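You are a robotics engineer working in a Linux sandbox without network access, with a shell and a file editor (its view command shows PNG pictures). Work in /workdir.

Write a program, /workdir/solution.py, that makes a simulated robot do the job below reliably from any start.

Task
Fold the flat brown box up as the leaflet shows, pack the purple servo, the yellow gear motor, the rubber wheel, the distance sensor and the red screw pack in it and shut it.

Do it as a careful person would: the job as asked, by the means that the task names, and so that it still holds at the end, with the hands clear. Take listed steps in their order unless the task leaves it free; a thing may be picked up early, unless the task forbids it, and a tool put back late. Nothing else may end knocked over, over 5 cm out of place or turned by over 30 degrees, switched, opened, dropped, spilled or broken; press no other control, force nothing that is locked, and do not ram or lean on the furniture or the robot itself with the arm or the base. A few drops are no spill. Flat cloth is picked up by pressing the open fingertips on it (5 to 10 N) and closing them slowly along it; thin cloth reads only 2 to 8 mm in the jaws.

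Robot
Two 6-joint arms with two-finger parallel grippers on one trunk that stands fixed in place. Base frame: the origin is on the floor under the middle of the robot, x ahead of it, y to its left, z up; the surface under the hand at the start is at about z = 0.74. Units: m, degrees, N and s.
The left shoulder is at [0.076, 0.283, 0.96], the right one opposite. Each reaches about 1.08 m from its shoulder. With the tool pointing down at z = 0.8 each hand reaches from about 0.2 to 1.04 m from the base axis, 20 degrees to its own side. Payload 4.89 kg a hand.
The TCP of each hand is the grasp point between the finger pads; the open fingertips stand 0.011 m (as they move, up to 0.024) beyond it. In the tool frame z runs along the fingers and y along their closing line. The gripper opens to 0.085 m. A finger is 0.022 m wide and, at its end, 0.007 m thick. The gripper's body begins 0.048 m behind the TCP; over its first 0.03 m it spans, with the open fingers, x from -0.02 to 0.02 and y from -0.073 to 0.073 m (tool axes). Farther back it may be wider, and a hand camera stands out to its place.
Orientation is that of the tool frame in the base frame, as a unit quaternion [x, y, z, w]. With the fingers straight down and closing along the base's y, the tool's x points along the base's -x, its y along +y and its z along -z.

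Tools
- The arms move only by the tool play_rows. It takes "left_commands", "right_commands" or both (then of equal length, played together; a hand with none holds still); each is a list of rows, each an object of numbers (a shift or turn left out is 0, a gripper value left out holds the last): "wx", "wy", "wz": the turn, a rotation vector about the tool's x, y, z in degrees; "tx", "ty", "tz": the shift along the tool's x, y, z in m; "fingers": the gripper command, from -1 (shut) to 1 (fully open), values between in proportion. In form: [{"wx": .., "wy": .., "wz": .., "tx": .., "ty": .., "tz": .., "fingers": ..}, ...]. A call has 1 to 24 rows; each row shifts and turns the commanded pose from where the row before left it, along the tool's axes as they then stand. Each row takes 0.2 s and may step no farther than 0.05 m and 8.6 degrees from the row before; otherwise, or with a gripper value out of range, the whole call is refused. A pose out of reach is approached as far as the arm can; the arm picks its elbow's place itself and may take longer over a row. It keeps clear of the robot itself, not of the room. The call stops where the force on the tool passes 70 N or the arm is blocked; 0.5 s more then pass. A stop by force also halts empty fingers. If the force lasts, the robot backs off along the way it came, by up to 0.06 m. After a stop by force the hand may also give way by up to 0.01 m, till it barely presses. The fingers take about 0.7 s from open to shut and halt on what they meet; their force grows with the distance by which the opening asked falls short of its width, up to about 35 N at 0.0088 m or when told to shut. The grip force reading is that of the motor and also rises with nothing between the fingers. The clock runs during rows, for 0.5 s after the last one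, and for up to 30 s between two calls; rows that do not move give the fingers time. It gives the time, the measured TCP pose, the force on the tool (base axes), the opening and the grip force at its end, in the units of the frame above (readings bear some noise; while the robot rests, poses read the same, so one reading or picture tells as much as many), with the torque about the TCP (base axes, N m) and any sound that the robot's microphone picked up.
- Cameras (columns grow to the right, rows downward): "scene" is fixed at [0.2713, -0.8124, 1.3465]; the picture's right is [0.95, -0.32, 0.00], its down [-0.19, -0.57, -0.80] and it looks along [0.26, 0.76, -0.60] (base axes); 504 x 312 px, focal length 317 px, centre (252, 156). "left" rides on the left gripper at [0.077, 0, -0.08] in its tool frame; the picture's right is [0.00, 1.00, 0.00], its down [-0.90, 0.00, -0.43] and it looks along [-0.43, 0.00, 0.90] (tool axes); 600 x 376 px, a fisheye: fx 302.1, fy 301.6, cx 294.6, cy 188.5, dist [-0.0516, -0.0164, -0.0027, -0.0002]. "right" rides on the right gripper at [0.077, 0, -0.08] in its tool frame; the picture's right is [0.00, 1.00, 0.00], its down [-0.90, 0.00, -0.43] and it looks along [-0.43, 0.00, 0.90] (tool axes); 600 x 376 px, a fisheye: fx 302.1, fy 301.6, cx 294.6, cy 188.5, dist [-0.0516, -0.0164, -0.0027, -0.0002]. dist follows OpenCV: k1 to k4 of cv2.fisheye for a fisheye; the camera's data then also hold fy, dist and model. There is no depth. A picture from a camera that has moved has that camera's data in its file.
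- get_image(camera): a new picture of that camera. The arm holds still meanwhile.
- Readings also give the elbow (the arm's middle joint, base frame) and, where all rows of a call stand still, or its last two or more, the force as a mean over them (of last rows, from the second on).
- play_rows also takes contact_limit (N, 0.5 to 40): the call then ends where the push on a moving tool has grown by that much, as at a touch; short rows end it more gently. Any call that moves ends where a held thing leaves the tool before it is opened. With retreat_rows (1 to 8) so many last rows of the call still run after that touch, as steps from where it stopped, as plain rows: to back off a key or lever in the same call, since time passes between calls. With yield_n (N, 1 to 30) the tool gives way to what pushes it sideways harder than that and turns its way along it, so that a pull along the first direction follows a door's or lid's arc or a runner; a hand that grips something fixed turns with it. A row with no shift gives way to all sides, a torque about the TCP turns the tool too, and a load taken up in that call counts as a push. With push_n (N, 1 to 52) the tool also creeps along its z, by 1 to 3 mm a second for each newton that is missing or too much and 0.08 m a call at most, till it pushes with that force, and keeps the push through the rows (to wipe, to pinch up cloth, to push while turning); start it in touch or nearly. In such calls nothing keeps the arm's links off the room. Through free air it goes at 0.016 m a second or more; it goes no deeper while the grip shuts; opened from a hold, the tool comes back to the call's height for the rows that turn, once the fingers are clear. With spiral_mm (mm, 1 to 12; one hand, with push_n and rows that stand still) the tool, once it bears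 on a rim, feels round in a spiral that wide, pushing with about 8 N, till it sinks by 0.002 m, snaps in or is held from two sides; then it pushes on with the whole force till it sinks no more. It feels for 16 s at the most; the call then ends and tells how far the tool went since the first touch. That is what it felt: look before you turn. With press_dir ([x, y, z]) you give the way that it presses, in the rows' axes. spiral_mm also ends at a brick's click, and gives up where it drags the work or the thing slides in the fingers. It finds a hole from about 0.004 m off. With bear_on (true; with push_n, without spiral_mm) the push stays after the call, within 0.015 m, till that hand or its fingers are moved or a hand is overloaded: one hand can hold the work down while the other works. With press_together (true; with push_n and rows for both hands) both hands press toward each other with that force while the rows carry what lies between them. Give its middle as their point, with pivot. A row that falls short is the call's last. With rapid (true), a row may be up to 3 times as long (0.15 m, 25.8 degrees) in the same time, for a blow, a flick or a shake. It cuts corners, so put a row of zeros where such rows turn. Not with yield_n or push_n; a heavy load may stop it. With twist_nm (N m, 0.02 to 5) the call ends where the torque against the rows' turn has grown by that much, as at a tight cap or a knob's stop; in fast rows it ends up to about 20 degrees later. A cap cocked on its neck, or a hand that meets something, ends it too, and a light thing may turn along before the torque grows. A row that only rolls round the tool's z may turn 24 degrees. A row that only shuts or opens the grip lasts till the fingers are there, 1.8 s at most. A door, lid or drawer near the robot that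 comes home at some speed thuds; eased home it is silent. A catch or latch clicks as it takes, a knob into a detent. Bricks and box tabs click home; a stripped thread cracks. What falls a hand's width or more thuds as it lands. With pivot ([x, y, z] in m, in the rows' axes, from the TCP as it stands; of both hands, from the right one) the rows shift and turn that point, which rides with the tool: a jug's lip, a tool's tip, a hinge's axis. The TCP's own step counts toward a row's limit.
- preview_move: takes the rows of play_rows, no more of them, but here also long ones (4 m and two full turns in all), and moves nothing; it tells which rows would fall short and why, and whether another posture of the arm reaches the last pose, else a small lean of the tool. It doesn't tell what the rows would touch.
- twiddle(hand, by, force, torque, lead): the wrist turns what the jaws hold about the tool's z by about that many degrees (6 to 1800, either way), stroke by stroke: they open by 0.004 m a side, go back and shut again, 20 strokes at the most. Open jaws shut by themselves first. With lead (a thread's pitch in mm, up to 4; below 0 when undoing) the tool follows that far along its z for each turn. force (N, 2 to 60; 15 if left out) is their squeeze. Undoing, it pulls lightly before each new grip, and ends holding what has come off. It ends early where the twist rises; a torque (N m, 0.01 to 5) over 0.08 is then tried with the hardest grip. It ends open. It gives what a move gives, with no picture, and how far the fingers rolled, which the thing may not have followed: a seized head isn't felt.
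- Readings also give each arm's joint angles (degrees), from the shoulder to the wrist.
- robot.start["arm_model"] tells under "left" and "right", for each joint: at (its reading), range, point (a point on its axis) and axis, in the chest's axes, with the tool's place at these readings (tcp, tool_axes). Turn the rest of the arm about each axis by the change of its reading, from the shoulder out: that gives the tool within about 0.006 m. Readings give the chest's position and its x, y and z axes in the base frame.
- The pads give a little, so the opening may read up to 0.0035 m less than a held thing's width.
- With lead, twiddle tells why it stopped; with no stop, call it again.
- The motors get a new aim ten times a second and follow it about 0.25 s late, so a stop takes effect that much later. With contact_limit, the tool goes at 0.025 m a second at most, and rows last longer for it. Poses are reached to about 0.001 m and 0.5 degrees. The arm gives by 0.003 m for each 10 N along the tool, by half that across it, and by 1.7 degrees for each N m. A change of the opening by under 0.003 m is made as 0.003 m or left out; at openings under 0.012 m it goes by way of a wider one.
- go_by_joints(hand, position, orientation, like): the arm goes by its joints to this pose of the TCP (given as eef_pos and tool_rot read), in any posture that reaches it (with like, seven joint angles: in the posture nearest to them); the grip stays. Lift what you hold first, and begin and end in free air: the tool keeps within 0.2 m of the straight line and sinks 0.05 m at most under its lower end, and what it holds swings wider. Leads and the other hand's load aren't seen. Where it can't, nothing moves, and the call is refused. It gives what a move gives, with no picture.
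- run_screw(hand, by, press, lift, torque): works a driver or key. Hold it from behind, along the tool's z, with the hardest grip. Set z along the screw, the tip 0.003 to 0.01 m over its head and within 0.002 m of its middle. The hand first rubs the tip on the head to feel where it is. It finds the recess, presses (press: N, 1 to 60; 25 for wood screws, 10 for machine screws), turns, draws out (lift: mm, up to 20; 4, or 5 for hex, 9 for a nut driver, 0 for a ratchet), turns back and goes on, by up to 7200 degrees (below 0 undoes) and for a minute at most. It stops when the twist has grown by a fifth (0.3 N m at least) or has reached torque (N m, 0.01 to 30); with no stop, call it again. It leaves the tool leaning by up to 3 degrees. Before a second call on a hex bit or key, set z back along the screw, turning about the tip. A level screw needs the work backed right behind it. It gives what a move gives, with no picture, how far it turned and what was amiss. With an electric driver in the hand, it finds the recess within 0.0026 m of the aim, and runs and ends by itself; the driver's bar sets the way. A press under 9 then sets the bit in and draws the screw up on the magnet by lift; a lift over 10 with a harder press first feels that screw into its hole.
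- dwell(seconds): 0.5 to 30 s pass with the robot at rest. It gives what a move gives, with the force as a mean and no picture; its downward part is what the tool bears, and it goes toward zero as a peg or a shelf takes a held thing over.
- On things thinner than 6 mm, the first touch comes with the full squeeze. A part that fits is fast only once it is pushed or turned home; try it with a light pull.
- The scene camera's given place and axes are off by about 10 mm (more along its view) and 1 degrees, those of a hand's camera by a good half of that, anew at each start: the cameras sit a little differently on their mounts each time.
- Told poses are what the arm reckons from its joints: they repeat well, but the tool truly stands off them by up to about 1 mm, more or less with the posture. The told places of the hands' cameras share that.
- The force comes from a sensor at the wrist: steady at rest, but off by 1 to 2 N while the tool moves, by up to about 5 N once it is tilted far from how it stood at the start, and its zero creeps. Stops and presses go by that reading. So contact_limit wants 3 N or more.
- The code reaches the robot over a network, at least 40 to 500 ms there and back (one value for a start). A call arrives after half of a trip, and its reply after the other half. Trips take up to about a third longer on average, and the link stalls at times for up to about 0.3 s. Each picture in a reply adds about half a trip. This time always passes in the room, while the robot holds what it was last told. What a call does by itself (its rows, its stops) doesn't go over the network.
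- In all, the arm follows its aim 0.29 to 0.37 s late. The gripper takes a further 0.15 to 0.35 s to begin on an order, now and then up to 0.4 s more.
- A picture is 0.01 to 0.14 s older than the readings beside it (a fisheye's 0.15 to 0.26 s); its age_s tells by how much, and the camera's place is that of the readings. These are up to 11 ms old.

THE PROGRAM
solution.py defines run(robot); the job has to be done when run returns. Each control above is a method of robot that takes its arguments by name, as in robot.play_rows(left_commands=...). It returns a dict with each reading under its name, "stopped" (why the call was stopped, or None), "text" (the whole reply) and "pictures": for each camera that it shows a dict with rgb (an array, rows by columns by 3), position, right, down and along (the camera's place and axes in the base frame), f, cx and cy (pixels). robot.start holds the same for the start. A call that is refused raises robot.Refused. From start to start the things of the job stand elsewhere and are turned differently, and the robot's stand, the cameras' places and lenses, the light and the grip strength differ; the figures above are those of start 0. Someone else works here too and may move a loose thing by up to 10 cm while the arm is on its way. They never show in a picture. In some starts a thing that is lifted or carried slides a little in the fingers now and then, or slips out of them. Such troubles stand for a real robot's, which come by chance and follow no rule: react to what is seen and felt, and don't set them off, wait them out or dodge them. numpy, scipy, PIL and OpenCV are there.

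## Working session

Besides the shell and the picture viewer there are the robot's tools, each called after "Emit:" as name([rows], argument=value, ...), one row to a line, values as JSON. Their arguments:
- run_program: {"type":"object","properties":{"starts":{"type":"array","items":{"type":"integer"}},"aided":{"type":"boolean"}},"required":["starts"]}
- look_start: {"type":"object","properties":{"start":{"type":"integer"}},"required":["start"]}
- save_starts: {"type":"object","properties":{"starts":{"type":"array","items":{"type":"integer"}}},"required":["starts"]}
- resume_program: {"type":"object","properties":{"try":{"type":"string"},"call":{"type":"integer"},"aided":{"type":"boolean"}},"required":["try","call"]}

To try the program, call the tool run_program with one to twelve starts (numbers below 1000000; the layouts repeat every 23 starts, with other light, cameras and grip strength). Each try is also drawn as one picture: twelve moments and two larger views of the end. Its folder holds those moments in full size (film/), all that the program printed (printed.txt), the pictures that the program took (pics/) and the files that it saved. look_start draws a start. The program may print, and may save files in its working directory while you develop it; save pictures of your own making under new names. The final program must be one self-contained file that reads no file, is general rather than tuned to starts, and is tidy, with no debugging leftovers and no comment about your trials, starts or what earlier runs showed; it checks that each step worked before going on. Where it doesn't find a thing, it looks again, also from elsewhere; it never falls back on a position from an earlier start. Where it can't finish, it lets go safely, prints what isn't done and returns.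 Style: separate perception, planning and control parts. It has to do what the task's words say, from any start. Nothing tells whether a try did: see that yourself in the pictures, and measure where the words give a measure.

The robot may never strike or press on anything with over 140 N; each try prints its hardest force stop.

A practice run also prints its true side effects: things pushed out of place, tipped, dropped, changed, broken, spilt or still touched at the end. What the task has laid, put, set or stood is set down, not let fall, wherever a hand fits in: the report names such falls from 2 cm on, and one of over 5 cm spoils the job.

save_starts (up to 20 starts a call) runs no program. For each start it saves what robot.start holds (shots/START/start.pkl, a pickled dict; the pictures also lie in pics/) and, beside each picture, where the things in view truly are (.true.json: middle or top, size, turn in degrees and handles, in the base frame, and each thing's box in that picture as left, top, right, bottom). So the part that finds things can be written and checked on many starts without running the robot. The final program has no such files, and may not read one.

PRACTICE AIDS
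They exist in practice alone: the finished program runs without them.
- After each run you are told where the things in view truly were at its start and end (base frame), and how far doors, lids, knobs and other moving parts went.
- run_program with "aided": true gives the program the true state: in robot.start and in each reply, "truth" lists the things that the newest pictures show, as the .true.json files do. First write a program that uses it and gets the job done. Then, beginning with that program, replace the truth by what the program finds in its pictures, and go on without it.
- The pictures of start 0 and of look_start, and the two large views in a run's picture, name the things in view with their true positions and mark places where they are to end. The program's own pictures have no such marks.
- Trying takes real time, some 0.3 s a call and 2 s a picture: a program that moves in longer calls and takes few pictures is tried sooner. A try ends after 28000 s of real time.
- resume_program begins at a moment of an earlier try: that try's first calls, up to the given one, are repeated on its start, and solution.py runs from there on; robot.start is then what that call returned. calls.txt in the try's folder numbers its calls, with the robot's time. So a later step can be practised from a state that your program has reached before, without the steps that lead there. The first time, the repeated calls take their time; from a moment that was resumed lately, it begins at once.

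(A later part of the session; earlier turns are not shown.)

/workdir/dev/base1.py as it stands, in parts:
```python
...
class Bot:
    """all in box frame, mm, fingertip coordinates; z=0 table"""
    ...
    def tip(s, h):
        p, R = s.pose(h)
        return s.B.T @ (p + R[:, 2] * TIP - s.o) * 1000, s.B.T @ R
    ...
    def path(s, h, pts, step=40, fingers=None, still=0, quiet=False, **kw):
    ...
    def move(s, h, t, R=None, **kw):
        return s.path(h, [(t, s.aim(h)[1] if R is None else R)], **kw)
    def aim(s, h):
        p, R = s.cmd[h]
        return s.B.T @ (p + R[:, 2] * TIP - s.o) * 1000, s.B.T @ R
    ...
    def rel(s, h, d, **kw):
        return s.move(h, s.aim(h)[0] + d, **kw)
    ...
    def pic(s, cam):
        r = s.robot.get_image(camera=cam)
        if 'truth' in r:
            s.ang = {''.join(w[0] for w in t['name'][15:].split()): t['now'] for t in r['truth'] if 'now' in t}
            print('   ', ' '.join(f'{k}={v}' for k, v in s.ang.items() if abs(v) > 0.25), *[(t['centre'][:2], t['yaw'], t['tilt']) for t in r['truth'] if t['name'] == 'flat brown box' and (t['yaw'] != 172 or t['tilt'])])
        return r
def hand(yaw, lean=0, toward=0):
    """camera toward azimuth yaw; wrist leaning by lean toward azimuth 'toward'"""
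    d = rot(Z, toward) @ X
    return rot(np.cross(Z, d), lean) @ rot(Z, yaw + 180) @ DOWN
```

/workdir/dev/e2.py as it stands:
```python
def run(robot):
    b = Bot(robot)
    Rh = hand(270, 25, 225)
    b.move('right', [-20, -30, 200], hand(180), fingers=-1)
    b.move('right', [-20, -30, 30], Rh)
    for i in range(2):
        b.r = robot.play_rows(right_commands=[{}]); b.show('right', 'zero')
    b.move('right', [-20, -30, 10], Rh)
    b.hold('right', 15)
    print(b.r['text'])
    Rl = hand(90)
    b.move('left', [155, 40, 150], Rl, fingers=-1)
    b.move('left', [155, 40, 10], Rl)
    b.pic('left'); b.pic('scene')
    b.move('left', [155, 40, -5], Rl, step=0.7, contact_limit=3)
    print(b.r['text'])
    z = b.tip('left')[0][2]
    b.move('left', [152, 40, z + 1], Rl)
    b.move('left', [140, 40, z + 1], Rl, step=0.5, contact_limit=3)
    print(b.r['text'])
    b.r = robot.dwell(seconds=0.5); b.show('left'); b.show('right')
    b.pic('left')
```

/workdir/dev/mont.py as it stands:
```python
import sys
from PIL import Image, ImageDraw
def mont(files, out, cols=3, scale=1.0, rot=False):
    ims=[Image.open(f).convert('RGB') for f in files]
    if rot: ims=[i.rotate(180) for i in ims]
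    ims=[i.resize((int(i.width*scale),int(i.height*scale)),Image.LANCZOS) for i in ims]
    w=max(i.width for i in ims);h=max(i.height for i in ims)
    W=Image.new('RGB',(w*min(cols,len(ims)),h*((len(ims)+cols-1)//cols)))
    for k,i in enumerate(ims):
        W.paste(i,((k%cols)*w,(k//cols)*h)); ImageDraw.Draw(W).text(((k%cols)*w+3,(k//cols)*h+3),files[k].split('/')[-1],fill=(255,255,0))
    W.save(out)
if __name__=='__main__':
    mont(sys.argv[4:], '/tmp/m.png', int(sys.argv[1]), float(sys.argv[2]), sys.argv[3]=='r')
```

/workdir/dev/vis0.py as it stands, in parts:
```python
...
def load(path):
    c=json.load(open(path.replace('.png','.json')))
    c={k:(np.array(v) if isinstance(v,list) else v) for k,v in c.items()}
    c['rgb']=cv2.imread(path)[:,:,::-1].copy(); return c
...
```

Emit:
resume_program(try="004_start0", call=7, aided=true)

```text
start 0: the program ran to its end; ended at 58 s after 34 calls; force stops 0; side effects: spares is still touched; picture: runs/010_start0/film.png
truly, at the start (base frame, m): flat brown box middle [0.423, -0.108, 0.741], turned 172.0 degrees; purple servo middle [0.495, 0.162, 0.75], turned 114.0 degrees; flat brown box inside top [0.423, -0.11, 0.743], turned 172.0 degrees; yellow gear motor middle [0.727, 0.214, 0.749], turned 131.0 degrees; rubber wheel middle [0.597, 0.21, 0.749], turned 67.0 degrees; distance sensor middle [0.707, 0.032, 0.749], turned -121.0 degrees; red screw pack middle [0.629, -0.004, 0.749], turned 67.0 degrees; box leaflet middle [0.817, -0.257, 0.873], turned -87.0 degrees; flat brown box left back ear middle [0.519, -0.235, 0.741], turned to 0.0 degrees (shut 90.0, open 0.0); flat brown box left side middle [0.535, -0.124, 0.741], turned to -0.0 degrees (shut 90.0, open 0.0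); flat brown box left lid wing middle [0.494, -0.345, 0.741], turned to 0.0 degrees (shut 90.0, open 0.0); flat brown box left front ear middle [0.551, -0.013, 0.741], turned to -0.0 degrees (shut 90.0, open 0.0); flat brown box back wall middle [0.407, -0.221, 0.741], turned to -0.0 degrees (shut 90.0, open 0.0); flat brown box lid middle [0.392, -0.327, 0.741], turned to 0.0 degrees (shut 90.0, open 0.0); flat brown box inner wall middle [0.447, 0.063, 0.741], turned to -0.0 degrees (shut 90.0, open 0.0); flat brown box lid flap middle [0.378, -0.43, 0.741], turned to 0.0 degrees (shut 90.0, open 0.0)
truly, at the end (base frame, m): flat brown box middle [0.423, -0.108, 0.741], turned 172.0 degrees; purple servo middle [0.495, 0.162, 0.75], turned 114.0 degrees; flat brown box inside top [0.423, -0.11, 0.743], turned 172.0 degrees; rubber wheel middle [0.597, 0.21, 0.749], turned 67.0 degrees; distance sensor middle [0.707, 0.032, 0.749], turned -121.0 degrees; red screw pack middle [0.629, -0.004, 0.749], turned 67.0 degrees; flat brown box left side middle [0.535, -0.123, 0.744], turned to 5.1 degrees (shut 90.0, open 0.0); flat brown box back wall middle [0.408, -0.22, 0.741], turned to 0.1 degrees (shut 90.0, open 0.0); flat brown box right side middle [0.311, -0.093, 0.742], turned to 0.1 degrees (shut 90.0, open 0.0); flat brown box left back ear middle [0.52, -0.235, 0.744], turned to 0.1 degrees (shut 90.0, open 0.0); flat brown box right back ear middle [0.296, -0.204, 0.742], turned to 0.1 degrees (shut 90.0, open 0.0); flat brown box front wall middle [0.438, 0.004, 0.742], turned to -0.0 degrees (shut 90.0, open 0.0); flat brown box left front ear middle [0.55, -0.012, 0.744], turned to -0.0 degrees (shut 90.0, open 0.0); flat brown box right front ear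 middle [0.326, 0.019, 0.742], turned to -0.0 degrees (shut 90.0, open 0.0); flat brown box wall top middle [0.442, 0.034, 0.742], turned to -0.0 degrees (shut 90.0, open 0.0); flat brown box lid middle [0.393, -0.327, 0.742], turned to -0.1 degrees (shut 90.0, open 0.0)
truly, parts that move: flat brown box left back ear turns from 90 (shut) to 0 (open) degrees: 0 at the start, 0 to 0.1 on the way, 0.1 at the end; flat brown box left side turns from 90 (shut) to 0 (open) degrees: -0 at the start, -0 to 20.5 on the way, 5.1 at the end; flat brown box left lid wing turns from 90 (shut) to 0 (open) degrees: 0 at the start, 0 to 0 on the way, 0 at the end; flat brown box left front ear turns from 90 (shut) to 0 (open) degrees: -0 at the start, -0 to -0 on the way, -0 at the end; flat brown box back wall turns from 90 (shut) to 0 (open) degrees: -0 at the start, -0 to 0.1 on the way, 0.1 at the end; flat brown box lid turns from 90 (shut) to 0 (open) degrees: 0 at the start, -0.1 to 0 on the way, -0.1 at the end; flat brown box inner wall turns from 90 (shut) to 0 (open) degrees: -0 at the start, -0 to -0 on the way, -0 at the end; flat brown box lid flap turns from 90 (shut) to 0 (open) degrees: 0 at the start, 0 to 0 on the way, 0 at the end
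hold r -20.5,-30.2,5.9 F -4.2,-1.3,35.8
146 -2
 l 150.6,-29.5,0.6 F 11.0,-1.6,3.5
  ang 4.1 rad 12.0 tan 1.9 a 150.2 up 0.4
  ang 8.4 rad 11.2 tan 3.3 a 149.7 up 0.2
  ang 12.1 rad 11.1 tan 4.7 a 149.2 up 0.1
  ang 0.1 rad -0.1 tan 0.4 a 144.3 up 15.4
    
144 -2.5
 l 150.6,-29.5,0.7 F 13.8,-2.3,3.2
  ang 3.8 rad 14.4 tan 2.0 a 150.0 up 0.4
  ang 8.4 rad 14.2 tan 3.3 a 149.5 up 0.4
  ang 12.3 rad 13.3 tan 4.6 a 148.7 up 0.5
  ang 16.3 rad 12.3 tan 5.6 a 147.7 up 0.2
  ang 20.5 rad 11.6 tan 5.1 a 146.6 up 0.4
  ang 5.1 rad 0.1 tan 0.4 a 140.0 up 17.3
    ls=5.1
    ls=5.1
```

```bash
cd /workdir/dev; tail -3 ../runs/010_start0/calls.txt; cat > e5.py <<'E'
def run(robot):
    b = Bot(robot)
    Rl = hand(0)
    R = 53.5
    def rep(tag=''):
        r = robot.get_image(camera='left'); a = [t['now'] for t in r['truth'] if t['name'].endswith('left side')][0]
        t = math.radians(a); F = b.B.T @ b.r['left_force']; p = b.tip('left')[0]
        print(tag, 'ang %.1f rad %.1f tan %.1f a %.1f z %.1f' % (a, F[0]*math.cos(t)+F[2]*math.sin(t), F[0]*math.sin(t)-F[2]*math.cos(t), p[0], p[2]))
        return a
    b.move('left', [156, -30, 1], Rl, step=8, quiet=True)
    def at(t, pre=3):
        t = math.radians(t)
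        return [97.3 + (R - pre) * math.cos(t) + 1.5*math.sin(t), -30, 0.5 + (R - pre) * (math.sin(t) - math.sin(math.radians(5)))]
    b.move('left', at(5), Rl, step=2, still=2, quiet=True); rep()
    for t in (15, 25, 35, 45):
        b.path('left', [(at(t), Rl)], still=2, step=3, quiet=True); rep()
    b.rel('left', [18, 0, -8], quiet=True); rep('free')
    for ang in (60, 75, 90, 100, 110, 120):
        t = math.radians(ang); zt = 30 if ang < 70 else 40
        a = 97.5 + (R * math.cos(t) + 1.5 * math.sin(t) if ang <= 90 else (zt - 1.5) / math.tan(t) + 1.5 / math.sin(t))
        b.move('left', [a, -30, zt], Rl, step=4, still=2, quiet=True); rep()
        b.rel('left', [25, 0, -3], step=8, quiet=True); rep('free')
    b.r = robot.dwell(seconds=20); rep('20s')
    b.r = robot.dwell(seconds=30); rep('50s')
    b.pic('scene')
E
cat base1.py e5.py > ../solution.py
```

```text
39 47.8 s get_image
40 58.4 s dwell
41 58.4 s get_image
```

Emit:
resume_program(try="010_start0", call=39, aided=true)

```text
start 0: the program ran to its end; ended at 138 s after 42 calls; force stops 0; side effects: spares is still touched; picture: runs/011_start0/film.png
truly, at the start (base frame, m): flat brown box middle [0.423, -0.108, 0.741], turned 172.0 degrees; purple servo middle [0.495, 0.162, 0.75], turned 114.0 degrees; flat brown box inside top [0.423, -0.11, 0.743], turned 172.0 degrees; yellow gear motor middle [0.727, 0.214, 0.749], turned 131.0 degrees; rubber wheel middle [0.597, 0.21, 0.749], turned 67.0 degrees; distance sensor middle [0.707, 0.032, 0.749], turned -121.0 degrees; red screw pack middle [0.629, -0.004, 0.749], turned 67.0 degrees; box leaflet middle [0.817, -0.257, 0.873], turned -87.0 degrees; flat brown box left back ear middle [0.519, -0.235,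 0.741], turned to 0.0 degrees (shut 90.0, open 0.0); flat brown box left side middle [0.535, -0.124, 0.741], turned to -0.0 degrees (shut 90.0, open 0.0); flat brown box left lid wing middle [0.494, -0.345, 0.741], turned to 0.0 degrees (shut 90.0, open 0.0); flat brown box left front ear middle [0.551, -0.013, 0.741], turned to -0.0 degrees (shut 90.0, open 0.0); flat brown box back wall middle [0.407, -0.221, 0.741], turned to -0.0 degrees (shut 90.0, open 0.0); flat brown box lid middle [0.392, -0.327, 0.741], turned to 0.0 degrees (shut 90.0, open 0.0); flat brown box inner wall middle [0.447, 0.063, 0.741], turned to -0.0 degrees (shut 90.0, open 0.0); flat brown box lid flap middle [0.378, -0.43, 0.741], turned to 0.0 degrees (shut 90.0, open 0.0)
truly, at the end (base frame, m): flat brown box middle [0.423, -0.108, 0.741], turned 172.0 degrees; purple servo middle [0.495, 0.162, 0.75], turned 114.0 degrees; flat brown box inside top [0.423, -0.11, 0.743], turned 172.0 degrees; yellow gear motor middle [0.727, 0.214, 0.749], turned 131.0 degrees; rubber wheel middle [0.597, 0.21, 0.749], turned 67.0 degrees; distance sensor middle [0.707, 0.032, 0.749], turned -121.0 degrees; red screw pack middle [0.629, -0.004, 0.749], turned 67.0 degrees; flat brown box left side middle [0.534, -0.123, 0.75], turned to 18.2 degrees (shut 90.0, open 0.0); flat brown box back wall middle [0.408, -0.22, 0.741], turned to 0.2 degrees (shut 90.0, open 0.0); flat brown box left back ear middle [0.519, -0.234, 0.75], turned to 0.1 degrees (shut 90.0, open 0.0); flat brown box right side middle [0.311, -0.093, 0.742], turned to 0.2 degrees (shut 90.0, open 0.0); flat brown box right back ear middle [0.296, -0.204, 0.742], turned to 0.2 degrees (shut 90.0, open 0.0); flat brown box left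 front ear middle [0.549, -0.011, 0.75], turned to -0.0 degrees (shut 90.0, open 0.0); flat brown box front wall middle [0.439, 0.004, 0.742], turned to -0.0 degrees (shut 90.0, open 0.0); flat brown box wall top middle [0.443, 0.034, 0.742], turned to -0.0 degrees (shut 90.0, open 0.0); flat brown box lid middle [0.394, -0.327, 0.742], turned to -0.2 degrees (shut 90.0, open 0.0)
truly, parts that move: flat brown box left back ear turns from 90 (shut) to 0 (open) degrees: 0 at the start, 0 to 0.1 on the way, 0.1 at the end; flat brown box left side turns from 90 (shut) to 0 (open) degrees: -0 at the start, -0 to 43.4 on the way, 18.2 at the end; flat brown box left lid wing turns from 90 (shut) to 0 (open) degrees: 0 at the start, 0 to 0 on the way, 0 at the end; flat brown box left front ear turns from 90 (shut) to 0 (open) degrees: -0 at the start, -0 to -0 on the way, -0 at the end; flat brown box back wall turns from 90 (shut) to 0 (open) degrees: -0 at the start, -0 to 0.2 on the way, 0.2 at the end; flat brown box lid turns from 90 (shut) to 0 (open) degrees: 0 at the start, -0.2 to 0 on the way, -0.2 at the end; flat brown box inner wall turns from 90 (shut) to 0 (open) degrees: -0 at the start, -0 to -0 on the way, -0 at the end; flat brown box lid flap turns from 90 (shut) to 0 (open) degrees: 0 at the start, 0 to 0 on the way, 0 at the end
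 ang 5.3 rad 6.0 tan 1.0 a 149.9 z 1.1
 ang 14.1 rad 4.9 tan 3.0 a 148.7 z 9.1
 ang 23.2 rad 5.1 tan 4.8 a 146.2 z 17.1
 ang 33.1 rad 6.5 tan 4.7 a 141.9 z 25.2
 ang 43.4 rad 4.9 tan 4.5 a 136.4 z 32.8
free ang 18.3 rad -0.6 tan -0.1 a 152.3 z 23.4
 ang 18.3 rad -0.4 tan 0.5 a 125.4 z 30.3
free ang 18.3 rad -0.9 tan -0.3 a 150.6 z 27.2
 ang 18.3 rad 0.0 tan 0.3 a 112.5 z 39.8
free ang 18.3 rad -0.8 tan 0.1 a 137.8 z 36.8
 ang 18.3 rad -0.3 tan 0.2 a 98.8 z 40.1
free ang 18.3 rad -0.6 tan -0.2 a 123.7 z 36.3
 ang 18.3 rad -0.0 tan 0.5 a 91.7 z 40.4
free ang 18.3 rad -0.8 tan -0.2 a 116.0 z 36.6
 ang 18.3 rad -0.1 tan 0.3 a 84.0 z 39.4
free ang 18.3 rad -0.8 tan -0.1 a 109.1 z 35.5
 ang 18.3 rad -0.1 tan 0.3 a 76.0 z 39.1
free ang 18.3 rad -0.7 tan 0.3 a 100.7 z 35.8
20s ang 18.3 rad -0.8 tan 0.0 a 100.7 z 35.8
50s ang 18.2 rad -0.6 tan 0.4 a 100.7 z 35.8
    ls=18.2
```

```bash
cd /workdir/dev; cat > e5.py <<'E'
def run(robot):
    b = Bot(robot)
    Rl = hand(0)
    R = 53.5
    def rep(tag=''):
        r = robot.get_image(camera='left'); a = [t['now'] for t in r['truth'] if t['name'].endswith('left side')][0]
        t = math.radians(a); F = b.B.T @ b.r['left_force']; p = b.tip('left')[0]
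        print(tag, 'ang %.1f rad %.1f tan %.1f a %.1f z %.1f' % (a, F[0]*math.cos(t)+F[2]*math.sin(t), F[0]*math.sin(t)-F[2]*math.cos(t), p[0], p[2]))
        return a
    b.move('left', [156, -30, 1], Rl, step=8, quiet=True)
    def at(t, pre=2):
        t = math.radians(t)
        if t < math.pi / 2:
            return [97.3 + (R - pre) * math.cos(t) + 1.5*math.sin(t), -30, max(0.5, (R - pre) * math.sin(t) - 4 - 8 * math.sin(t))]
        return [97.5 + 41 * math.cos(t) + 1.5 * math.sin(t), -30, 1.5 + 41 * math.sin(t) - 1.5 * math.cos(t)]
    cur = 5
    for ang in (60, 90, 105, 120, 135, 150):
        p = at(cur); b.move('left', [b.aim('left')[0][0], -30, p[2]], Rl, quiet=True)
        b.path('left', [(at(t), Rl) for t in np.linspace(cur, ang, 8)], still=2, step=5, quiet=True); rep()
        b.path('left', [(at(t), Rl) for t in np.linspace(ang, max(5, ang - 65), 8)], step=9, quiet=True)
        b.rel('left', [6, 0, 0], step=8, quiet=True); cur = rep('free')
        if cur > 92: break
    b.r = robot.dwell(seconds=20); rep('20s')
    b.r = robot.dwell(seconds=30); rep('50s')
    b.pic('scene')
E
cat base1.py e5.py > ../solution.py
```

```text
(no output)
```

Emit:
resume_program(try="010_start0", call=39, aided=true)

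```text
start 0: the program ran to its end; ended at 153 s after 42 calls; force stops 0; side effects: spares is still touched; spares left side is still touched; picture: runs/012_start0/film.png
truly, at the start (base frame, m): flat brown box middle [0.423, -0.108, 0.741], turned 172.0 degrees; purple servo middle [0.495, 0.162, 0.75], turned 114.0 degrees; flat brown box inside top [0.423, -0.11, 0.743], turned 172.0 degrees; yellow gear motor middle [0.727, 0.214, 0.749], turned 131.0 degrees; rubber wheel middle [0.597, 0.21, 0.749], turned 67.0 degrees; distance sensor middle [0.707, 0.032, 0.749], turned -121.0 degrees; red screw pack middle [0.629, -0.004, 0.749], turned 67.0 degrees; box leaflet middle [0.817, -0.257, 0.873], turned -87.0 degrees; flat brown box left back ear middle [0.519, -0.235, 0.741], turned to 0.0 degrees (shut 90.0, open 0.0); flat brown box left side middle [0.535, -0.124, 0.741], turned to -0.0 degrees (shut 90.0, open 0.0); flat brown box left lid wing middle [0.494, -0.345, 0.741], turned to 0.0 degrees (shut 90.0, open 0.0); flat brown box left front ear middle [0.551, -0.013, 0.741], turned to -0.0 degrees (shut 90.0, open 0.0); flat brown box back wall middle [0.407, -0.221, 0.741], turned to -0.0 degrees (shut 90.0, open 0.0); flat brown box lid middle [0.392, -0.327, 0.741], turned to 0.0 degrees (shut 90.0, open 0.0); flat brown box inner wall middle [0.447, 0.063, 0.741], turned to -0.0 degrees (shut 90.0, open 0.0); flat brown box lid flap middle [0.378, -0.43, 0.741], turned to 0.0 degrees (shut 90.0, open 0.0)
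truly, at the end (base frame, m): flat brown box middle [0.423, -0.108, 0.741], turned 172.0 degrees; purple servo middle [0.495, 0.162, 0.75], turned 114.0 degrees; flat brown box inside top [0.423, -0.11, 0.743], turned 172.0 degrees; yellow gear motor middle [0.727, 0.214, 0.749], turned 131.0 degrees; rubber wheel middle [0.597, 0.21, 0.749], turned 67.0 degrees; distance sensor middle [0.707, 0.032, 0.749], turned -121.0 degrees; red screw pack middle [0.629, -0.004, 0.749], turned 67.0 degrees; flat brown box left side middle [0.514, -0.12, 0.768], turned to 79.1 degrees (shut 90.0, open 0.0); flat brown box back wall middle [0.408, -0.22, 0.741], turned to 0.2 degrees (shut 90.0, open 0.0); flat brown box left back ear middle [0.5, -0.232, 0.767], turned to -2.7 degrees (shut 90.0, open 0.0); flat brown box right side middle [0.311, -0.093, 0.742], turned to 0.2 degrees (shut 90.0, open 0.0); flat brown box right back ear middle [0.296, -0.204, 0.742], turned to 0.2 degrees (shut 90.0, open 0.0); flat brown box left front ear middle [0.53, -0.009, 0.767], turned to -2.8 degrees (shut 90.0, open 0.0); flat brown box front wall middle [0.439, 0.004, 0.742], turned to -0.0 degrees (shut 90.0, open 0.0); flat brown box wall top middle [0.442, 0.034, 0.742], turned to -0.0 degrees (shut 90.0, open 0.0); flat brown box lid middle [0.394, -0.327, 0.742], turned to -0.2 degrees (shut 90.0, open 0.0)
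truly, parts that move: flat brown box left back ear turns from 90 (shut) to 0 (open) degrees: 0 at the start, -15.6 to 0.1 on the way, -2.7 at the end; flat brown box left side turns from 90 (shut) to 0 (open) degrees: -0 at the start, -0 to 142.4 on the way, 79.1 at the end; flat brown box left lid wing turns from 90 (shut) to 0 (open) degrees: 0 at the start, 0 to 0 on the way, -0 at the end; flat brown box left front ear turns from 90 (shut) to 0 (open) degrees: -0 at the start, -15.6 to -0 on the way, -2.8 at the end; flat brown box back wall turns from 90 (shut) to 0 (open) degrees: -0 at the start, -0 to 0.2 on the way, 0.2 at the end; flat brown box lid turns from 90 (shut) to 0 (open) degrees: 0 at the start, -0.2 to 0 on the way, -0.2 at the end; flat brown box inner wall turns from 90 (shut) to 0 (open) degrees: -0 at the start, -0 to -0 on the way, -0 at the end; flat brown box lid flap turns from 90 (shut) to 0 (open) degrees: 0 at the start, 0 to 0 on the way, 0 at the end
 ang 57.1 rad 5.7 tan 4.1 a 126.8 z 36.6
free ang 26.9 rad -0.5 tan -0.0 a 154.2 z 1.3
 ang 88.3 rad -1.5 tan 2.7 a 100.1 z 42.3
free ang 44.4 rad -0.4 tan -0.3 a 149.7 z 14.8
 ang 103.5 rad -2.5 tan 3.9 a 89.0 z 41.9
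free ang 52.6 rad -0.6 tan -0.1 a 143.3 z 24.6
 ang 117.1 rad -1.9 tan 3.2 a 79.4 z 39.8
free ang 60.9 rad -0.5 tan -0.6 a 134.2 z 32.4
 ang 132.3 rad -1.3 tan 3.5 a 70.1 z 33.6
free ang 69.8 rad -0.0 tan -0.4 a 121.8 z 37.6
 ang 142.4 rad -1.1 tan 9.9 a 65.2 z 27.8
free ang 79.0 rad -0.2 tan -0.3 a 108.9 z 39.7
20s ang 79.0 rad -0.3 tan -0.1 a 109.0 z 39.9
50s ang 79.1 rad 0.1 tan -0.2 a 109.0 z 39.9
    ls=79.1 lbe=-2.7 lfe=-2.8
```

```bash
cd /workdir/dev
cat > p0_head.py <<'E'
"""Fold a flat mailer box, pack five parts into it and shut it, with two arms.

All lengths are millimetres, all angles degrees. The box frame has its origin in
the middle of the box's floor on the table: a runs across the box, b toward its
front wall, z up. A hand's pose is that of its closed fingertips.
"""
import itertools
import math
from collections import namedtuple

import cv2
import numpy as np
from scipy.optimize import least_squares
from scipy.spatial.transform import Rotation

X, Y, Z = np.eye(3)
HANDS = ("left", "right")
Pose = namedtuple("Pose", "p R")


class Trouble(Exception):
    """A step could not be done."""


def other(hand):
    return "right" if hand == "left" else "left"


def sin(angle):
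    return np.sin(np.radians(angle))


def cos(angle):
    return np.cos(np.radians(angle))


def unit(v):
    return v / np.maximum(np.linalg.norm(v, axis=-1, keepdims=True), 1e-12)


def wrap(angle):
    return (angle + 180.0) % 360.0 - 180.0


def turn(axis, angle):
    return Rotation.from_rotvec(unit(np.asarray(axis, float)) * math.radians(angle)).as_matrix()


def heading(angle):
    return np.array([cos(angle), sin(angle), 0.0])


def azimuth(v):
    return math.degrees(math.atan2(v[1], v[0]))


def attitude(camera, lean=0.0, toward=0.0):
    """Fingers down, the camera at an azimuth, the wrist leaning toward another one."""
    upright = np.column_stack([heading(camera), heading(camera - 90.0), -Z])
    return turn(heading(toward + 90.0), lean) @ upright


class Frame:
    """A level frame: an origin and a turn about the vertical."""

    def __init__(self, origin, angle):
        self.origin = np.array(origin, float)
        self.angle = float(angle)
        self.R = turn(Z, angle)

    def point(self, local):
        return self.origin + np.asarray(local, float) @ self.R.T

    def local(self, point):
        return (np.asarray(point, float) - self.origin) @ self.R

    def pose(self, local, R):
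        return Pose(self.point(local), self.R @ R)

E
cat > kin.py <<'E'

TIP = 24.0          # closed fingertips beyond the TCP
MAX_GAP = 85.0


class Arm:
    """Kinematics of one arm in its elbow-up posture, and its body as spheres."""

    def __init__(self, model, chest, side):
        point = np.array(model["point"]) * 1000 + chest
        self.side = side
        self.base = point[0]
        self.upper = np.linalg.norm(np.cross(point[3] - point[1], model["axis"][1]))
        self.fore = np.linalg.norm(point[4] - point[3])
        self.offset = abs((point[5] - point[0]) @ np.array(model["axis"][1]))
        self.wrist = np.hypot(*(point[6] - point[5])[:2])
        self.tool = point[5][2] - model["tcp"][2] * 1000 - chest[2] + TIP
        self.range = np.delete(np.array(model["range"]), 2, axis=0)

    def solve(self, p, R):
        """Joint angles, the chain's points and the spare reach for arrays of poses."""
        along = R[..., 2]
        centre = p - self.tool * along
        d = centre - self.base
        radius = np.maximum(np.hypot(d[..., 0], d[..., 1]), self.offset + 1)
        psi = np.arctan2(d[..., 1], d[..., 0]) + self.side * np.arcsin(self.offset / radius)
        out = np.stack([np.cos(psi), np.sin(psi), 0 * psi], -1)
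        inward = -self.side * np.cross(Z, out)
        w = unit(np.cross(along, np.cross(Z, out)))
        knee = centre - self.wrist * w
        r, z = np.sum((knee - self.base) * out, -1), (knee - self.base)[..., 2]
        span = np.hypot(r, z)
        bend = np.arccos(np.clip((span**2 - self.upper**2 - self.fore**2) / (2 * self.upper * self.fore), -1, 1))
        lift = np.arctan2(r, z) - np.arctan2(self.fore * np.sin(bend), self.upper + self.fore * np.cos(bend))
        pitch = lift + bend + np.pi / 2 - np.arctan2(np.sum(w * out, -1), w[..., 2])
        swing = np.arccos(np.clip(np.sum(along * inward, -1), -1, 1))
        roll = self.side * np.arctan2(-np.sum(w * R[..., 1], -1), -np.sum(w * R[..., 0], -1))
        joints = np.degrees(np.stack([-self.side * psi, lift, bend, pitch, swing, roll], -1))
        elbow = self.base + self.upper * (np.sin(lift)[..., None] * out + np.cos(lift)[..., None] * Z)
        chain = dict(inward=inward, elbow=elbow, knee=knee, centre=centre, w=w)
        return joints, chain, self.upper + self.fore - span
E
cat p0_head.py kin.py > /tmp/k.py; cat >> /tmp/k.py <<'E'
import pickle
st=pickle.load(open('/workdir/shots/0/start.pkl','rb'))
np.set_printoptions(suppress=True,precision=1)
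A={h:Arm(st['arm_model'][h],np.array(st['chest position'])*1000,1 if h=='left' else -1) for h in HANDS}
print(vars(A['left']))
for h,p,q,j,e in [('right',[0.3903,-0.1411,0.7677],[-0.641,0.736,-0.014,0.218],[17.1,27.2,0.0,150.6,201.6,81.6,-63.3],[0.2439,-0.3562,1.3379]),('left',[0.5711,-0.0886,0.7664],[0.752,0.659,-0.001,-0.002],[34.1,45.9,0.0,83.2,128.8,90.0,-63.5],[0.309,0.2431,1.2561])]:
    R=Rotation.from_quat(q).as_matrix(); J,c,s=A[h].solve(np.array(p)*1000+TIP*R[:,2],R); print(J,j,c['elbow']+7*c['inward'],e,s)
print(attitude(180))
E
python3 /tmp/k.py
```

```text
{'side': 1, 'base': array([ 59.9, 419.9, 959.9]), 'upper': np.float64(425.01513380877026), 'fore': np.float64(392.0039923266088), 'offset': np.float64(133.99696999999998), 'wrist': np.float64(100.04024190294615), 'tool': np.float64(266.0000000000001), 'range': array([[-170.,  170.],
       [ -95.,  112.],
       [   2.,  164.],
       [ -66.,  273.],
       [-170.,  170.],
       [-175.,  175.]])}
[ 17.   27.2 150.6 201.6  81.5 -63.3] [17.1, 27.2, 0.0, 150.6, 201.6, 81.6, -63.3] [ 243.7 -356.4 1337.9] [0.2439, -0.3562, 1.3379] 607.1975794569772
[ 34.1  45.9  83.2 128.8  89.9 -63.4] [34.1, 45.9, 0.0, 83.2, 128.8, 90.0, -63.5] [ 308.5  243.  1255.8] [0.309, 0.2431, 1.2561] 205.60121226821082
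[[-1.  0.  0.]
 [ 0.  1.  0.]
 [ 0.  0. -1.]]
```

```bash
cd /workdir/dev; cat >> kin.py <<'E'

    def posed(self, p, along, roll):
        """The pose with the given fingertip place, finger direction and last joint angle."""
        w = self.solve(p, np.column_stack([X, Y, along]))[1]["w"]
        x = turn(along, -self.side * roll) @ -w
        return Pose(p, np.column_stack([x, np.cross(along, x), along]))

    def between(self, start, end, count):
        """Poses on a straight line, with the last joint turning the way its range allows."""
        rolls = [self.solve(*pose)[0][5] for pose in (start, end)]
        return [self.posed(start.p + s * (end.p - start.p),
                           unit(start.R[:, 2] + s * (end.R[:, 2] - start.R[:, 2])),
                           rolls[0] + s * (rolls[1] - rolls[0]))
                for s in np.linspace(0, 1, count + 1)[1:]]


def shortening(gap):
    """How far the fingertips draw back as the jaws open."""
    return 57.0 - math.sqrt(57.0**2 - (gap / 2 - 5.5)**2)
E
cat > ctl.py <<'E'


class Hands:
    """Moves the hands by rows and keeps track of what they were told."""

    def __init__(self, robot):
        self.robot = robot
        self.reading = robot.start
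        self.aim = {hand: self.pose(hand) for hand in HANDS}
        self.opening = {hand: self.gap(hand) for hand in HANDS}

    def pose(self, hand):
        R = Rotation.from_quat(self.reading[hand + "_tool_rot"]).as_matrix()
        return Pose(np.array(self.reading[hand + "_eef_pos"]) * 1000 + TIP * R[:, 2], R)

    def force(self, hand):
        return np.array(self.reading[hand + "_force"])

    def gap(self, hand):
        return self.reading[hand + "_finger_gap"] * 1000

    def play(self, hand, rows, **options):
        for first in range(0, len(rows), 24):
            self.reading = self.robot.play_rows(**{hand + "_commands": rows[first:first + 24]}, **options)
            if self.reading["stopped"]:
                return False
        return True

    def follow(self, hand, poses, step=40.0, rest=0, **options):
        """Passes through the poses; tells whether it got to the last without a stop."""
        rows, last = [], self.aim[hand]
        for pose in poses:
            rows += rows_between(last, pose, step)
            last = pose
        done = self.play(hand, rows + [{}] * rest, **options)
        self.aim[hand] = last if done else self.pose(hand)
        return done

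    def shift(self, hand, by, **options):
        return self.follow(hand, [Pose(self.aim[hand].p + by, self.aim[hand].R)], **options)

    def set_gap(self, hand, gap):
        self.play(hand, [{"fingers": float(np.clip(2 * gap / MAX_GAP - 1, -1, 1))}])
        self.opening[hand] = gap

    def bear_down(self, hand, force):
        """Presses straight down and keeps that push while the other hand works."""
        down = [float(v) for v in self.pose(hand).R.T @ -Z]
        self.play(hand, [{}] * 10, push_n=force, press_dir=down, bear_on=True)
        self.aim[hand] = self.pose(hand)


def rows_between(start, end, step):
    a, b = (pose.p - TIP * pose.R[:, 2] for pose in (start, end))
    twist = Rotation.from_matrix(start.R.T @ end.R).as_rotvec()
    count = max(1, math.ceil(np.linalg.norm(b - a) / step - 1e-6),
                math.ceil(math.degrees(np.linalg.norm(twist)) / 8.0))
    rows, R = [], start.R
    for _ in range(count):
        values = [*(R.T @ (b - a) / count / 1000), *np.degrees(twist / count)]
        rows.append({key: float(v) for key, v in zip(("tx", "ty", "tz", "wx", "wy", "wz"), values)})
        R = R @ Rotation.from_rotvec(twist / count).as_matrix()
    return rows
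E
cat > exp.py <<'E'

np.set_printoptions(suppress=True, linewidth=200, precision=1)
def f1(v): return ','.join(f'{u:.1f}' for u in v)
class Lab:
    def __init__(s, robot, org=(423, -108), th=-7.93):
        s.robot = robot; s.H = Hands(robot); s.F = Frame([*org, 740], th)
        s.A = {h: Arm(ARM_MODEL[h], np.array([0, 0, 960.]), 1 if h == 'left' else -1) for h in HANDS}
        s.ang = {}
    def tip(s, h): return s.F.local(s.H.pose(h).p)
    def aim(s, h): return s.F.local(s.H.aim[h].p)
    def R(s, h): return s.F.R.T @ s.H.aim[h].R
    def force(s, h): return s.H.force(h) @ s.F.R
    def show(s, h, tag=''):
        x = [l[:60] for l in s.H.reading['text'].split('\n') if not l.startswith(('t:', 'left', 'right', 'chest'))]
        print(f"{tag} {h[0]} {f1(s.tip(h))} F {f1(s.force(h))}", *x)
    def path(s, h, pts, R=None, tag=None, **kw):
        R = s.R(h) if R is None else R
        ok = s.H.follow(h, [s.F.pose(p, R) for p in pts], **kw)
        if tag is not None or not ok and 'contact_limit' not in kw: s.show(h, tag or '')
        return ok
    def go(s, h, p, R=None, top=130):
        """up, over, down"""
        R = s.R(h) if R is None else R
        a = s.H.aim[h]; e = s.F.pose(p, R)
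        z = max(top + 740, e.p[2])
        a1 = Pose(np.r_[a.p[:2], max(z, a.p[2])], a.R); e1 = Pose(np.r_[e.p[:2], z], e.R)
        n = max(2, int(abs(s.A[h].solve(*a1)[0][5] - s.A[h].solve(*e1)[0][5]) / 15))
        if not s.H.follow(h, [a1] + s.A[h].between(a1, e1, n) + [e]): s.show(h, 'GO STOPPED')
        if np.linalg.norm(s.H.pose(h).p - e.p) > 2: s.show(h, 'GO OFF ' + f1(p)); s.H.aim[h] = s.H.pose(h)
    def hold(s, h, p, R, n=35, top=130):
        s.go(h, [p[0], p[1], 14], R, top); s.H.bear_down(h, n); s.show(h, 'hold')
    def pic(s, cam='scene', tag='', only=None):
        r = s.robot.get_image(camera=cam)
        if 'truth' in r:
            a = {''.join(w[0] for w in t['name'][15:].split()): t['now'] for t in r['truth'] if 'now' in t and t['name'].startswith('flat')}
            s.ang.update(a); s.truth = r['truth']
            print('  ', tag, ' '.join(f'{k}={v:.0f}' for k, v in a.items() if abs(v) > 0.6 and (only is None or k in only)), *[(t['centre'][:2], t['yaw'], t['tilt']) for t in r['truth'] if t['name'] == 'flat brown box' and (t['yaw'] != 172 or t['tilt'])])
        return r
    def fold(s, h, hinge, out, L, R, final, pre=6.5, first=50, tries=4, lever=41):
        """hinge: point on hinge line (a,b); out: azimuth of panel direction"""
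        o = heading(out); c = np.array([*hinge, 0.]); 
        def edge(t, pre, dz): return c + o * (10.5 + (L - pre) * cos(t) + 1.5 * sin(t)) + Z * (dz + (L - pre * 0.9) * sin(t))
        s.go(h, c + o * (L + 17) + Z * 6, R)
        for k in range(tries):
            s.path(h, [c + o * (L + 15) + Z * 0.5], step=8)
            s.path(h, [c + o * (L + 10) + Z * 0.3, edge(0, pre, -2.5)], step=2.5, rest=1)
            s.path(h, [edge(t, pre if t < 25 else pre - (t - 25) * 0.12, -2.5) for t in np.linspace(0, first, 13)[1:]], step=2.5, rest=2, tag='lift')
            if np.linalg.norm(s.force(h)) > 2.0: break
            s.path(h, [c + o * (L + 22) + Z * s.aim(h)[2], c + o * (L + 20) + Z * 6])
        else: return False
        z0 = s.aim(h)[2]
        pts = [c + o * (10.8 + (L - 3) * cos(t) + 1.5 * sin(t)) + Z * (z0 + (lever + 1.5 - z0) * (t - first) / (90 - first)) for t in np.linspace(first, 90, 6)[1:-1]]
        face = lambda t: c + o * (11 + lever * cos(t) + 1.5 * sin(t)) + Z * (1.5 + lever * sin(t) - 1.5 * cos(t))
        pts += [face(t) for t in np.linspace(90, final, 8)]
        s.path(h, pts, step=5, rest=2, tag='over')
        s.pic(h, 'max')
        s.path(h, [face(t) + Z * 2 for t in np.linspace(final, 90, 5)] + [face(90) + o * 22], step=8)
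        s.pic(h, 'free')
        return True
    def ear(s, h, sa, sb, R, final=160, rho=42, z=20, top=130):
        c = np.array([sa * 90, sb * 83.3, z])
        at = lambda e: c + rho * np.array([-sa * sin(e - 21.6), sb * cos(e - 21.6), 0])
        s.go(h, at(-22), R, top)
        s.path(h, [at(e) for e in np.linspace(-22, final, 16)[1:]], step=9, rest=2, tag='ear')
        s.pic(h, 'max')
        s.path(h, [at(e) for e in np.linspace(final, 55, 8)[1:]], step=14)
        s.pic(h, 'free')
E
python3 - <<'E'
import pickle
st=pickle.load(open('/workdir/shots/0/start.pkl','rb'))
open('/workdir/dev/model0.py','w').write('ARM_MODEL = '+repr(st['arm_model'])+'\n')
E
cat > mk.sh <<'E'
cd /workdir/dev; cat p0_head.py kin.py ctl.py model0.py exp.py $1 > ../solution.py; python3 -m py_compile ../solution.py
E
cat > e6.py <<'E'
def run(robot):
    s = Lab(robot)
    for h in HANDS: s.H.set_gap(h, 0)
    s.hold('right', (0, -55), attitude(270, 22, 270))
    s.fold('left', (86.5, 35), 0, 53.5, attitude(0), 140)
    s.go('left', [60, 120, 130], attitude(90))
    s.fold('left', (-86.5, 35), 180, 53.5, attitude(180), 140)
    s.ear('left', -1, 1, attitude(90, 10, 90))
    s.ear('left', 1, 1, attitude(90, 10, 90))
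    s.pic()
E
sh mk.sh e6.py
```

```text
(no output)
```

Emit:
run_program(starts=[0], aided=true)

```text
start 0: the program ran to its end; ended at 118 s after 52 calls; force stops 0; side effects: spares is still touched; picture: runs/013_start0/film.png
truly, at the start (base frame, m): flat brown box middle [0.423, -0.108, 0.741], turned 172.0 degrees; purple servo middle [0.495, 0.162, 0.75], turned 114.0 degrees; flat brown box inside top [0.423, -0.11, 0.743], turned 172.0 degrees; yellow gear motor middle [0.727, 0.214, 0.749], turned 131.0 degrees; rubber wheel middle [0.597, 0.21, 0.749], turned 67.0 degrees; distance sensor middle [0.707, 0.032, 0.749], turned -121.0 degrees; red screw pack middle [0.629, -0.004, 0.749], turned 67.0 degrees; box leaflet middle [0.817, -0.257, 0.873], turned -87.0 degrees; flat brown box left back ear middle [0.519, -0.235, 0.741], turned to 0.0 degrees (shut 90.0, open 0.0); flat brown box left side middle [0.535, -0.124, 0.741], turned to -0.0 degrees (shut 90.0, open 0.0); flat brown box left lid wing middle [0.494, -0.345, 0.741], turned to 0.0 degrees (shut 90.0, open 0.0); flat brown box left front ear middle [0.551, -0.013, 0.741], turned to -0.0 degrees (shut 90.0, open 0.0); flat brown box back wall middle [0.407, -0.221, 0.741], turned to -0.0 degrees (shut 90.0, open 0.0); flat brown box lid middle [0.392, -0.327, 0.741], turned to 0.0 degrees (shut 90.0, open 0.0); flat brown box inner wall middle [0.447, 0.063, 0.741], turned to -0.0 degrees (shut 90.0, open 0.0); flat brown box lid flap middle [0.378, -0.43, 0.741], turned to 0.0 degrees (shut 90.0, open 0.0)
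truly, at the end (base frame, m): flat brown box middle [0.427, -0.109, 0.741], turned 172.0 degrees; purple servo middle [0.495, 0.162, 0.75], turned 114.0 degrees; yellow gear motor middle [0.727, 0.214, 0.749], turned 131.0 degrees; distance sensor middle [0.707, 0.032, 0.749], turned -121.0 degrees; red screw pack middle [0.629, -0.004, 0.749], turned 67.0 degrees; flat brown box left front ear middle [0.509, -0.03, 0.776], turned to 75.8 degrees (shut 90.0, open 0.0); flat brown box back wall middle [0.41, -0.221, 0.742], turned to 0.4 degrees (shut 90.0, open 0.0); flat brown box front wall middle [0.443, 0.003, 0.742], turned to 0.0 degrees (shut 90.0, open 0.0); flat brown box wall top middle [0.448, 0.033, 0.742], turned to -0.0 degrees (shut 90.0, open 0.0); flat brown box inner wall middle [0.452, 0.062, 0.742], turned to -0.0 degrees (shut 90.0, open 0.0); flat brown box left back ear middle [0.505, -0.234, 0.766], turned to -0.4 degrees (shut 90.0, open 0.0); flat brown box right back ear middle [0.314, -0.206, 0.765], turned to -0.5 degrees (shut 90.0, open 0.0); flat brown box left side middle [0.522, -0.123, 0.766], turned to 69.0 degrees (shut 90.0, open 0.0); flat brown box right side middle [0.33, -0.095, 0.766], turned to 65.5 degrees (shut 90.0, open 0.0); flat brown box right front ear middle [0.369, -0.011, 0.778], turned to 80.8 degrees (shut 90.0, open 0.0); flat brown box lid middle [0.394, -0.328, 0.742], turned to -0.5 degrees (shut 90.0, open 0.0)
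truly, parts that move: flat brown box left back ear turns from 90 (shut) to 0 (open) degrees: 0 at the start, -0.4 to 0.4 on the way, -0.4 at the end; flat brown box left side turns from 90 (shut) to 0 (open) degrees: -0 at the start, -0 to 133.8 on the way, 69 at the end; flat brown box left lid wing turns from 90 (shut) to 0 (open) degrees: 0 at the start, 0 to 0 on the way, -0 at the end; flat brown box left front ear turns from 90 (shut) to 0 (open) degrees: -0 at the start, -0.1 to 146.4 on the way, 75.8 at the end; flat brown box back wall turns from 90 (shut) to 0 (open) degrees: -0 at the start, -0 to 0.5 on the way, 0.4 at the end; flat brown box lid turns from 90 (shut) to 0 (open) degrees: 0 at the start, -0.5 to 0 on the way, -0.5 at the end; flat brown box inner wall turns from 90 (shut) to 0 (open) degrees: -0 at the start, -0 to -0 on the way, -0 at the end; flat brown box lid flap turns from 90 (shut) to 0 (open) degrees: 0 at the start, 0 to 0 on the way, 0 at the end
hold r 0.6,-55.5,6.4 F -3.0,-1.3,36.0
lift l 129.8,34.8,36.9 F 0.1,-0.7,-0.6
lift l 129.8,34.9,36.8 F -0.1,-0.2,-0.4
lift l 131.6,35.7,38.2 F 6.0,0.4,-0.3
over l 67.2,35.0,31.3 F 1.6,-0.5,3.4
   max ls=134 ([0.42, -0.108], 173.0, 0)
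   free ls=72 ([0.421, -0.108], 174.0, 0)
lift l -130.8,34.9,36.0 F -0.5,-0.2,-0.5
lift l -133.3,35.1,36.5 F -7.7,0.7,1.4
over l -67.0,34.6,30.6 F -2.4,-0.7,3.4
   max rs=134 ls=72
   free rs=72 ls=72
ear l -62.6,52.2,20.1 F 0.0,1.1,0.0
   max rfe=155 rs=66 ls=72
   free rfe=81 ls=72 rs=66
ear l 61.8,51.6,20.3 F -1.0,0.9,0.4
   max lfe=146 ls=69 rs=66 rfe=81
   free lfe=76 ls=69 rs=66
    lfe=76 ls=69 rs=66 rfe=81
```

```bash
cd /workdir/runs/013_start0/pics; python3 /workdir/dev/mont.py 2 1.3 n $(ls *.png | tail -4); tail -3 ../calls.txt
```

```text
50 118.3 s play_rows
51 118.3 s get_image
52 118.4 s get_image
```

View /tmp/m.png

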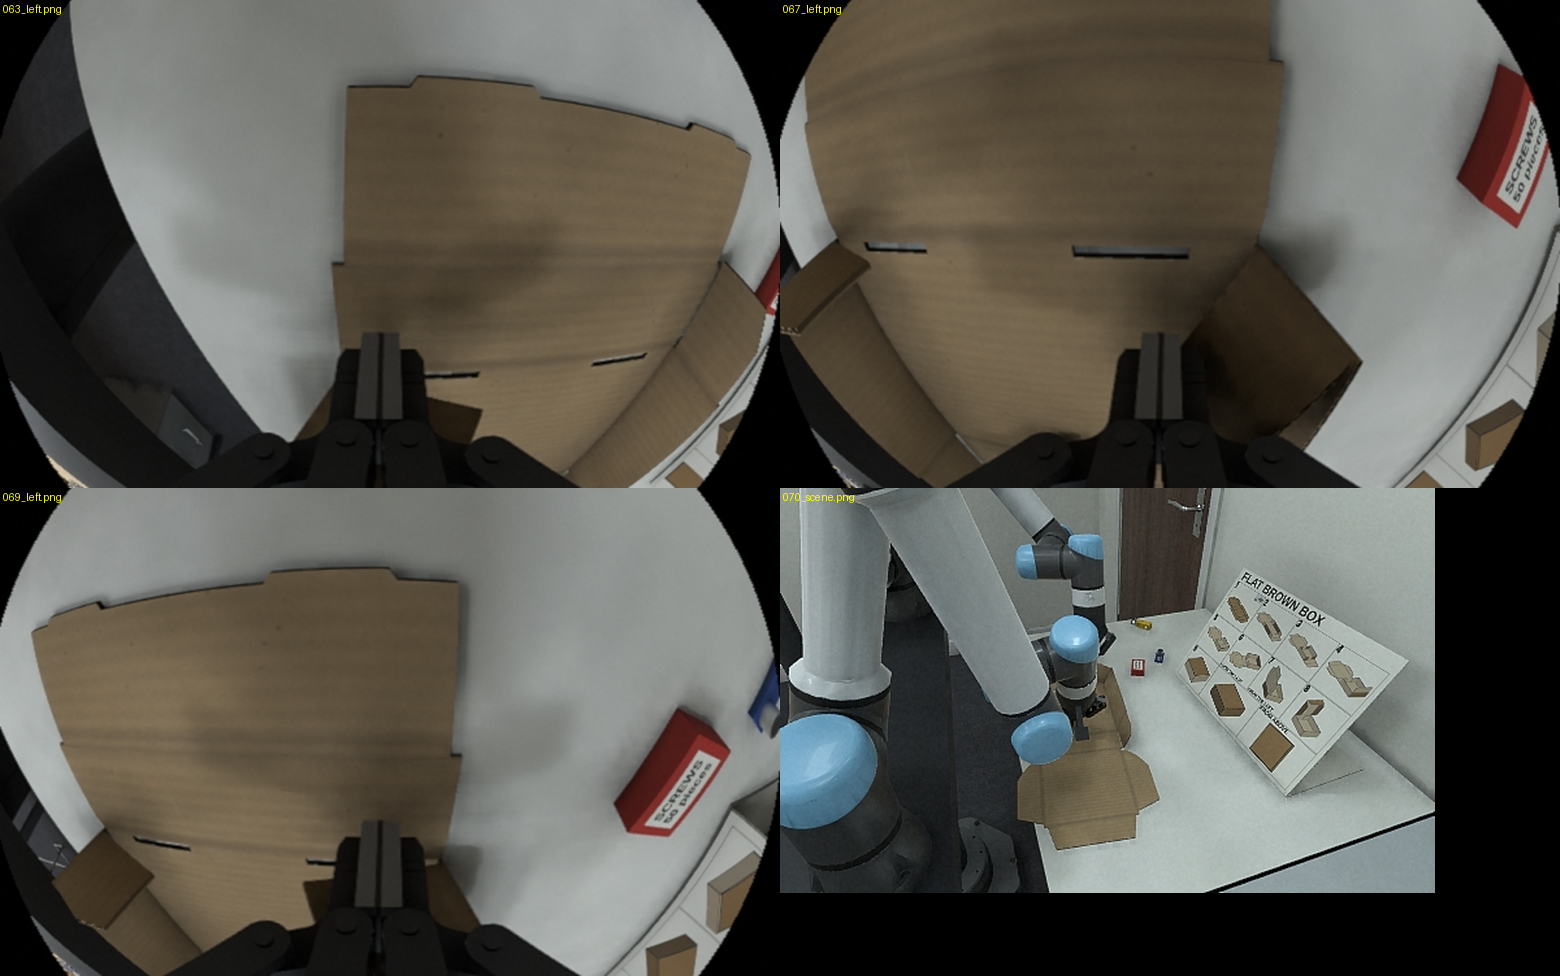

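```bash
cd /workdir/dev; cat >> exp.py <<'E'
    def refit(s, cam='scene'):
        r = s.robot.get_image(camera=cam)
        M = {'left side': (86.5, 0), 'right side': (-86.5, 0), 'front wall': (0, 86.5), 'back wall': (0, -86.5)}
        P, Q = [], []
        for t in r['truth']:
            if t['name'] == 'flat brown box': P.append((0, 0)); Q.append(t['centre'][:2]); yaw = t['yaw']
            if t['name'][15:] in M: P.append(M[t['name'][15:]]); Q.append(t['pivot'][:2])
        P = np.array(P, float); Q = np.array(Q) * 1000
        f = lambda x: np.r_[(P @ turn(Z, x[2])[:2, :2].T + x[:2] - Q).ravel(), wrap(x[2] + 180 - yaw)]
        x = least_squares(f, [*Q[0], yaw - 180]).x
        s.F = Frame([x[0], x[1], 740], wrap(x[2])); print('frame', f1(x), len(P))
    def grip(s, h, g): s.H.set_gap(h, g)
E
cat > e7.py <<'E'
def run(robot):
    s = Lab(robot); h = 'left'
    s.path(h, [s.aim(h) * [1, 1, 0] + Z * 130]); s.refit()
    R = attitude(90); L = 109.5; pre = 4.5
    c = np.array([0, 86.5, 0])
    def edge(t, pre, dz): return c + Y * (10.5 + (L - pre) * cos(t) + 1.5 * sin(t)) + Z * (dz + (L - pre * 0.9) * sin(t))
    s.go(h, c + Y * (L + 17) + Z * 6, R)
    for k in range(4):
        s.path(h, [c + Y * (L + 15) + Z * 0.5], step=8)
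        s.path(h, [c + Y * (L + 10) + Z * 0.3, edge(0, pre, -2)], step=2.5, rest=1, tag='pre')
        s.path(h, [edge(t, pre, -2) for t in np.linspace(0, 45, 13)[1:]], step=4, rest=2, tag='lift')
        s.pic(h)
        if np.linalg.norm(s.force(h)) > 1.5: break
        s.path(h, [c + Y * (L + 22) + Z * s.aim(h)[2], c + Y * (L + 20) + Z * 6])
    s.path(h, [edge(60, 4, -6), edge(75, 4, -9), [0, 95, 98]], step=6, rest=2, tag='up'); s.pic(h)
    C = lambda f: np.array([0, 84 + 11 - 42 * sin(f), 56 + 42 * cos(f)])
    for f0 in (0, 30, 60):
        s.path(h, [C(f) for f in np.linspace(f0, f0 + 30, 4)[1:]], step=5, rest=2, tag='roll'); s.pic(h)
    s.pic('right'); s.pic()
E
sh mk.sh e7.py
```

```text
(no output)
```

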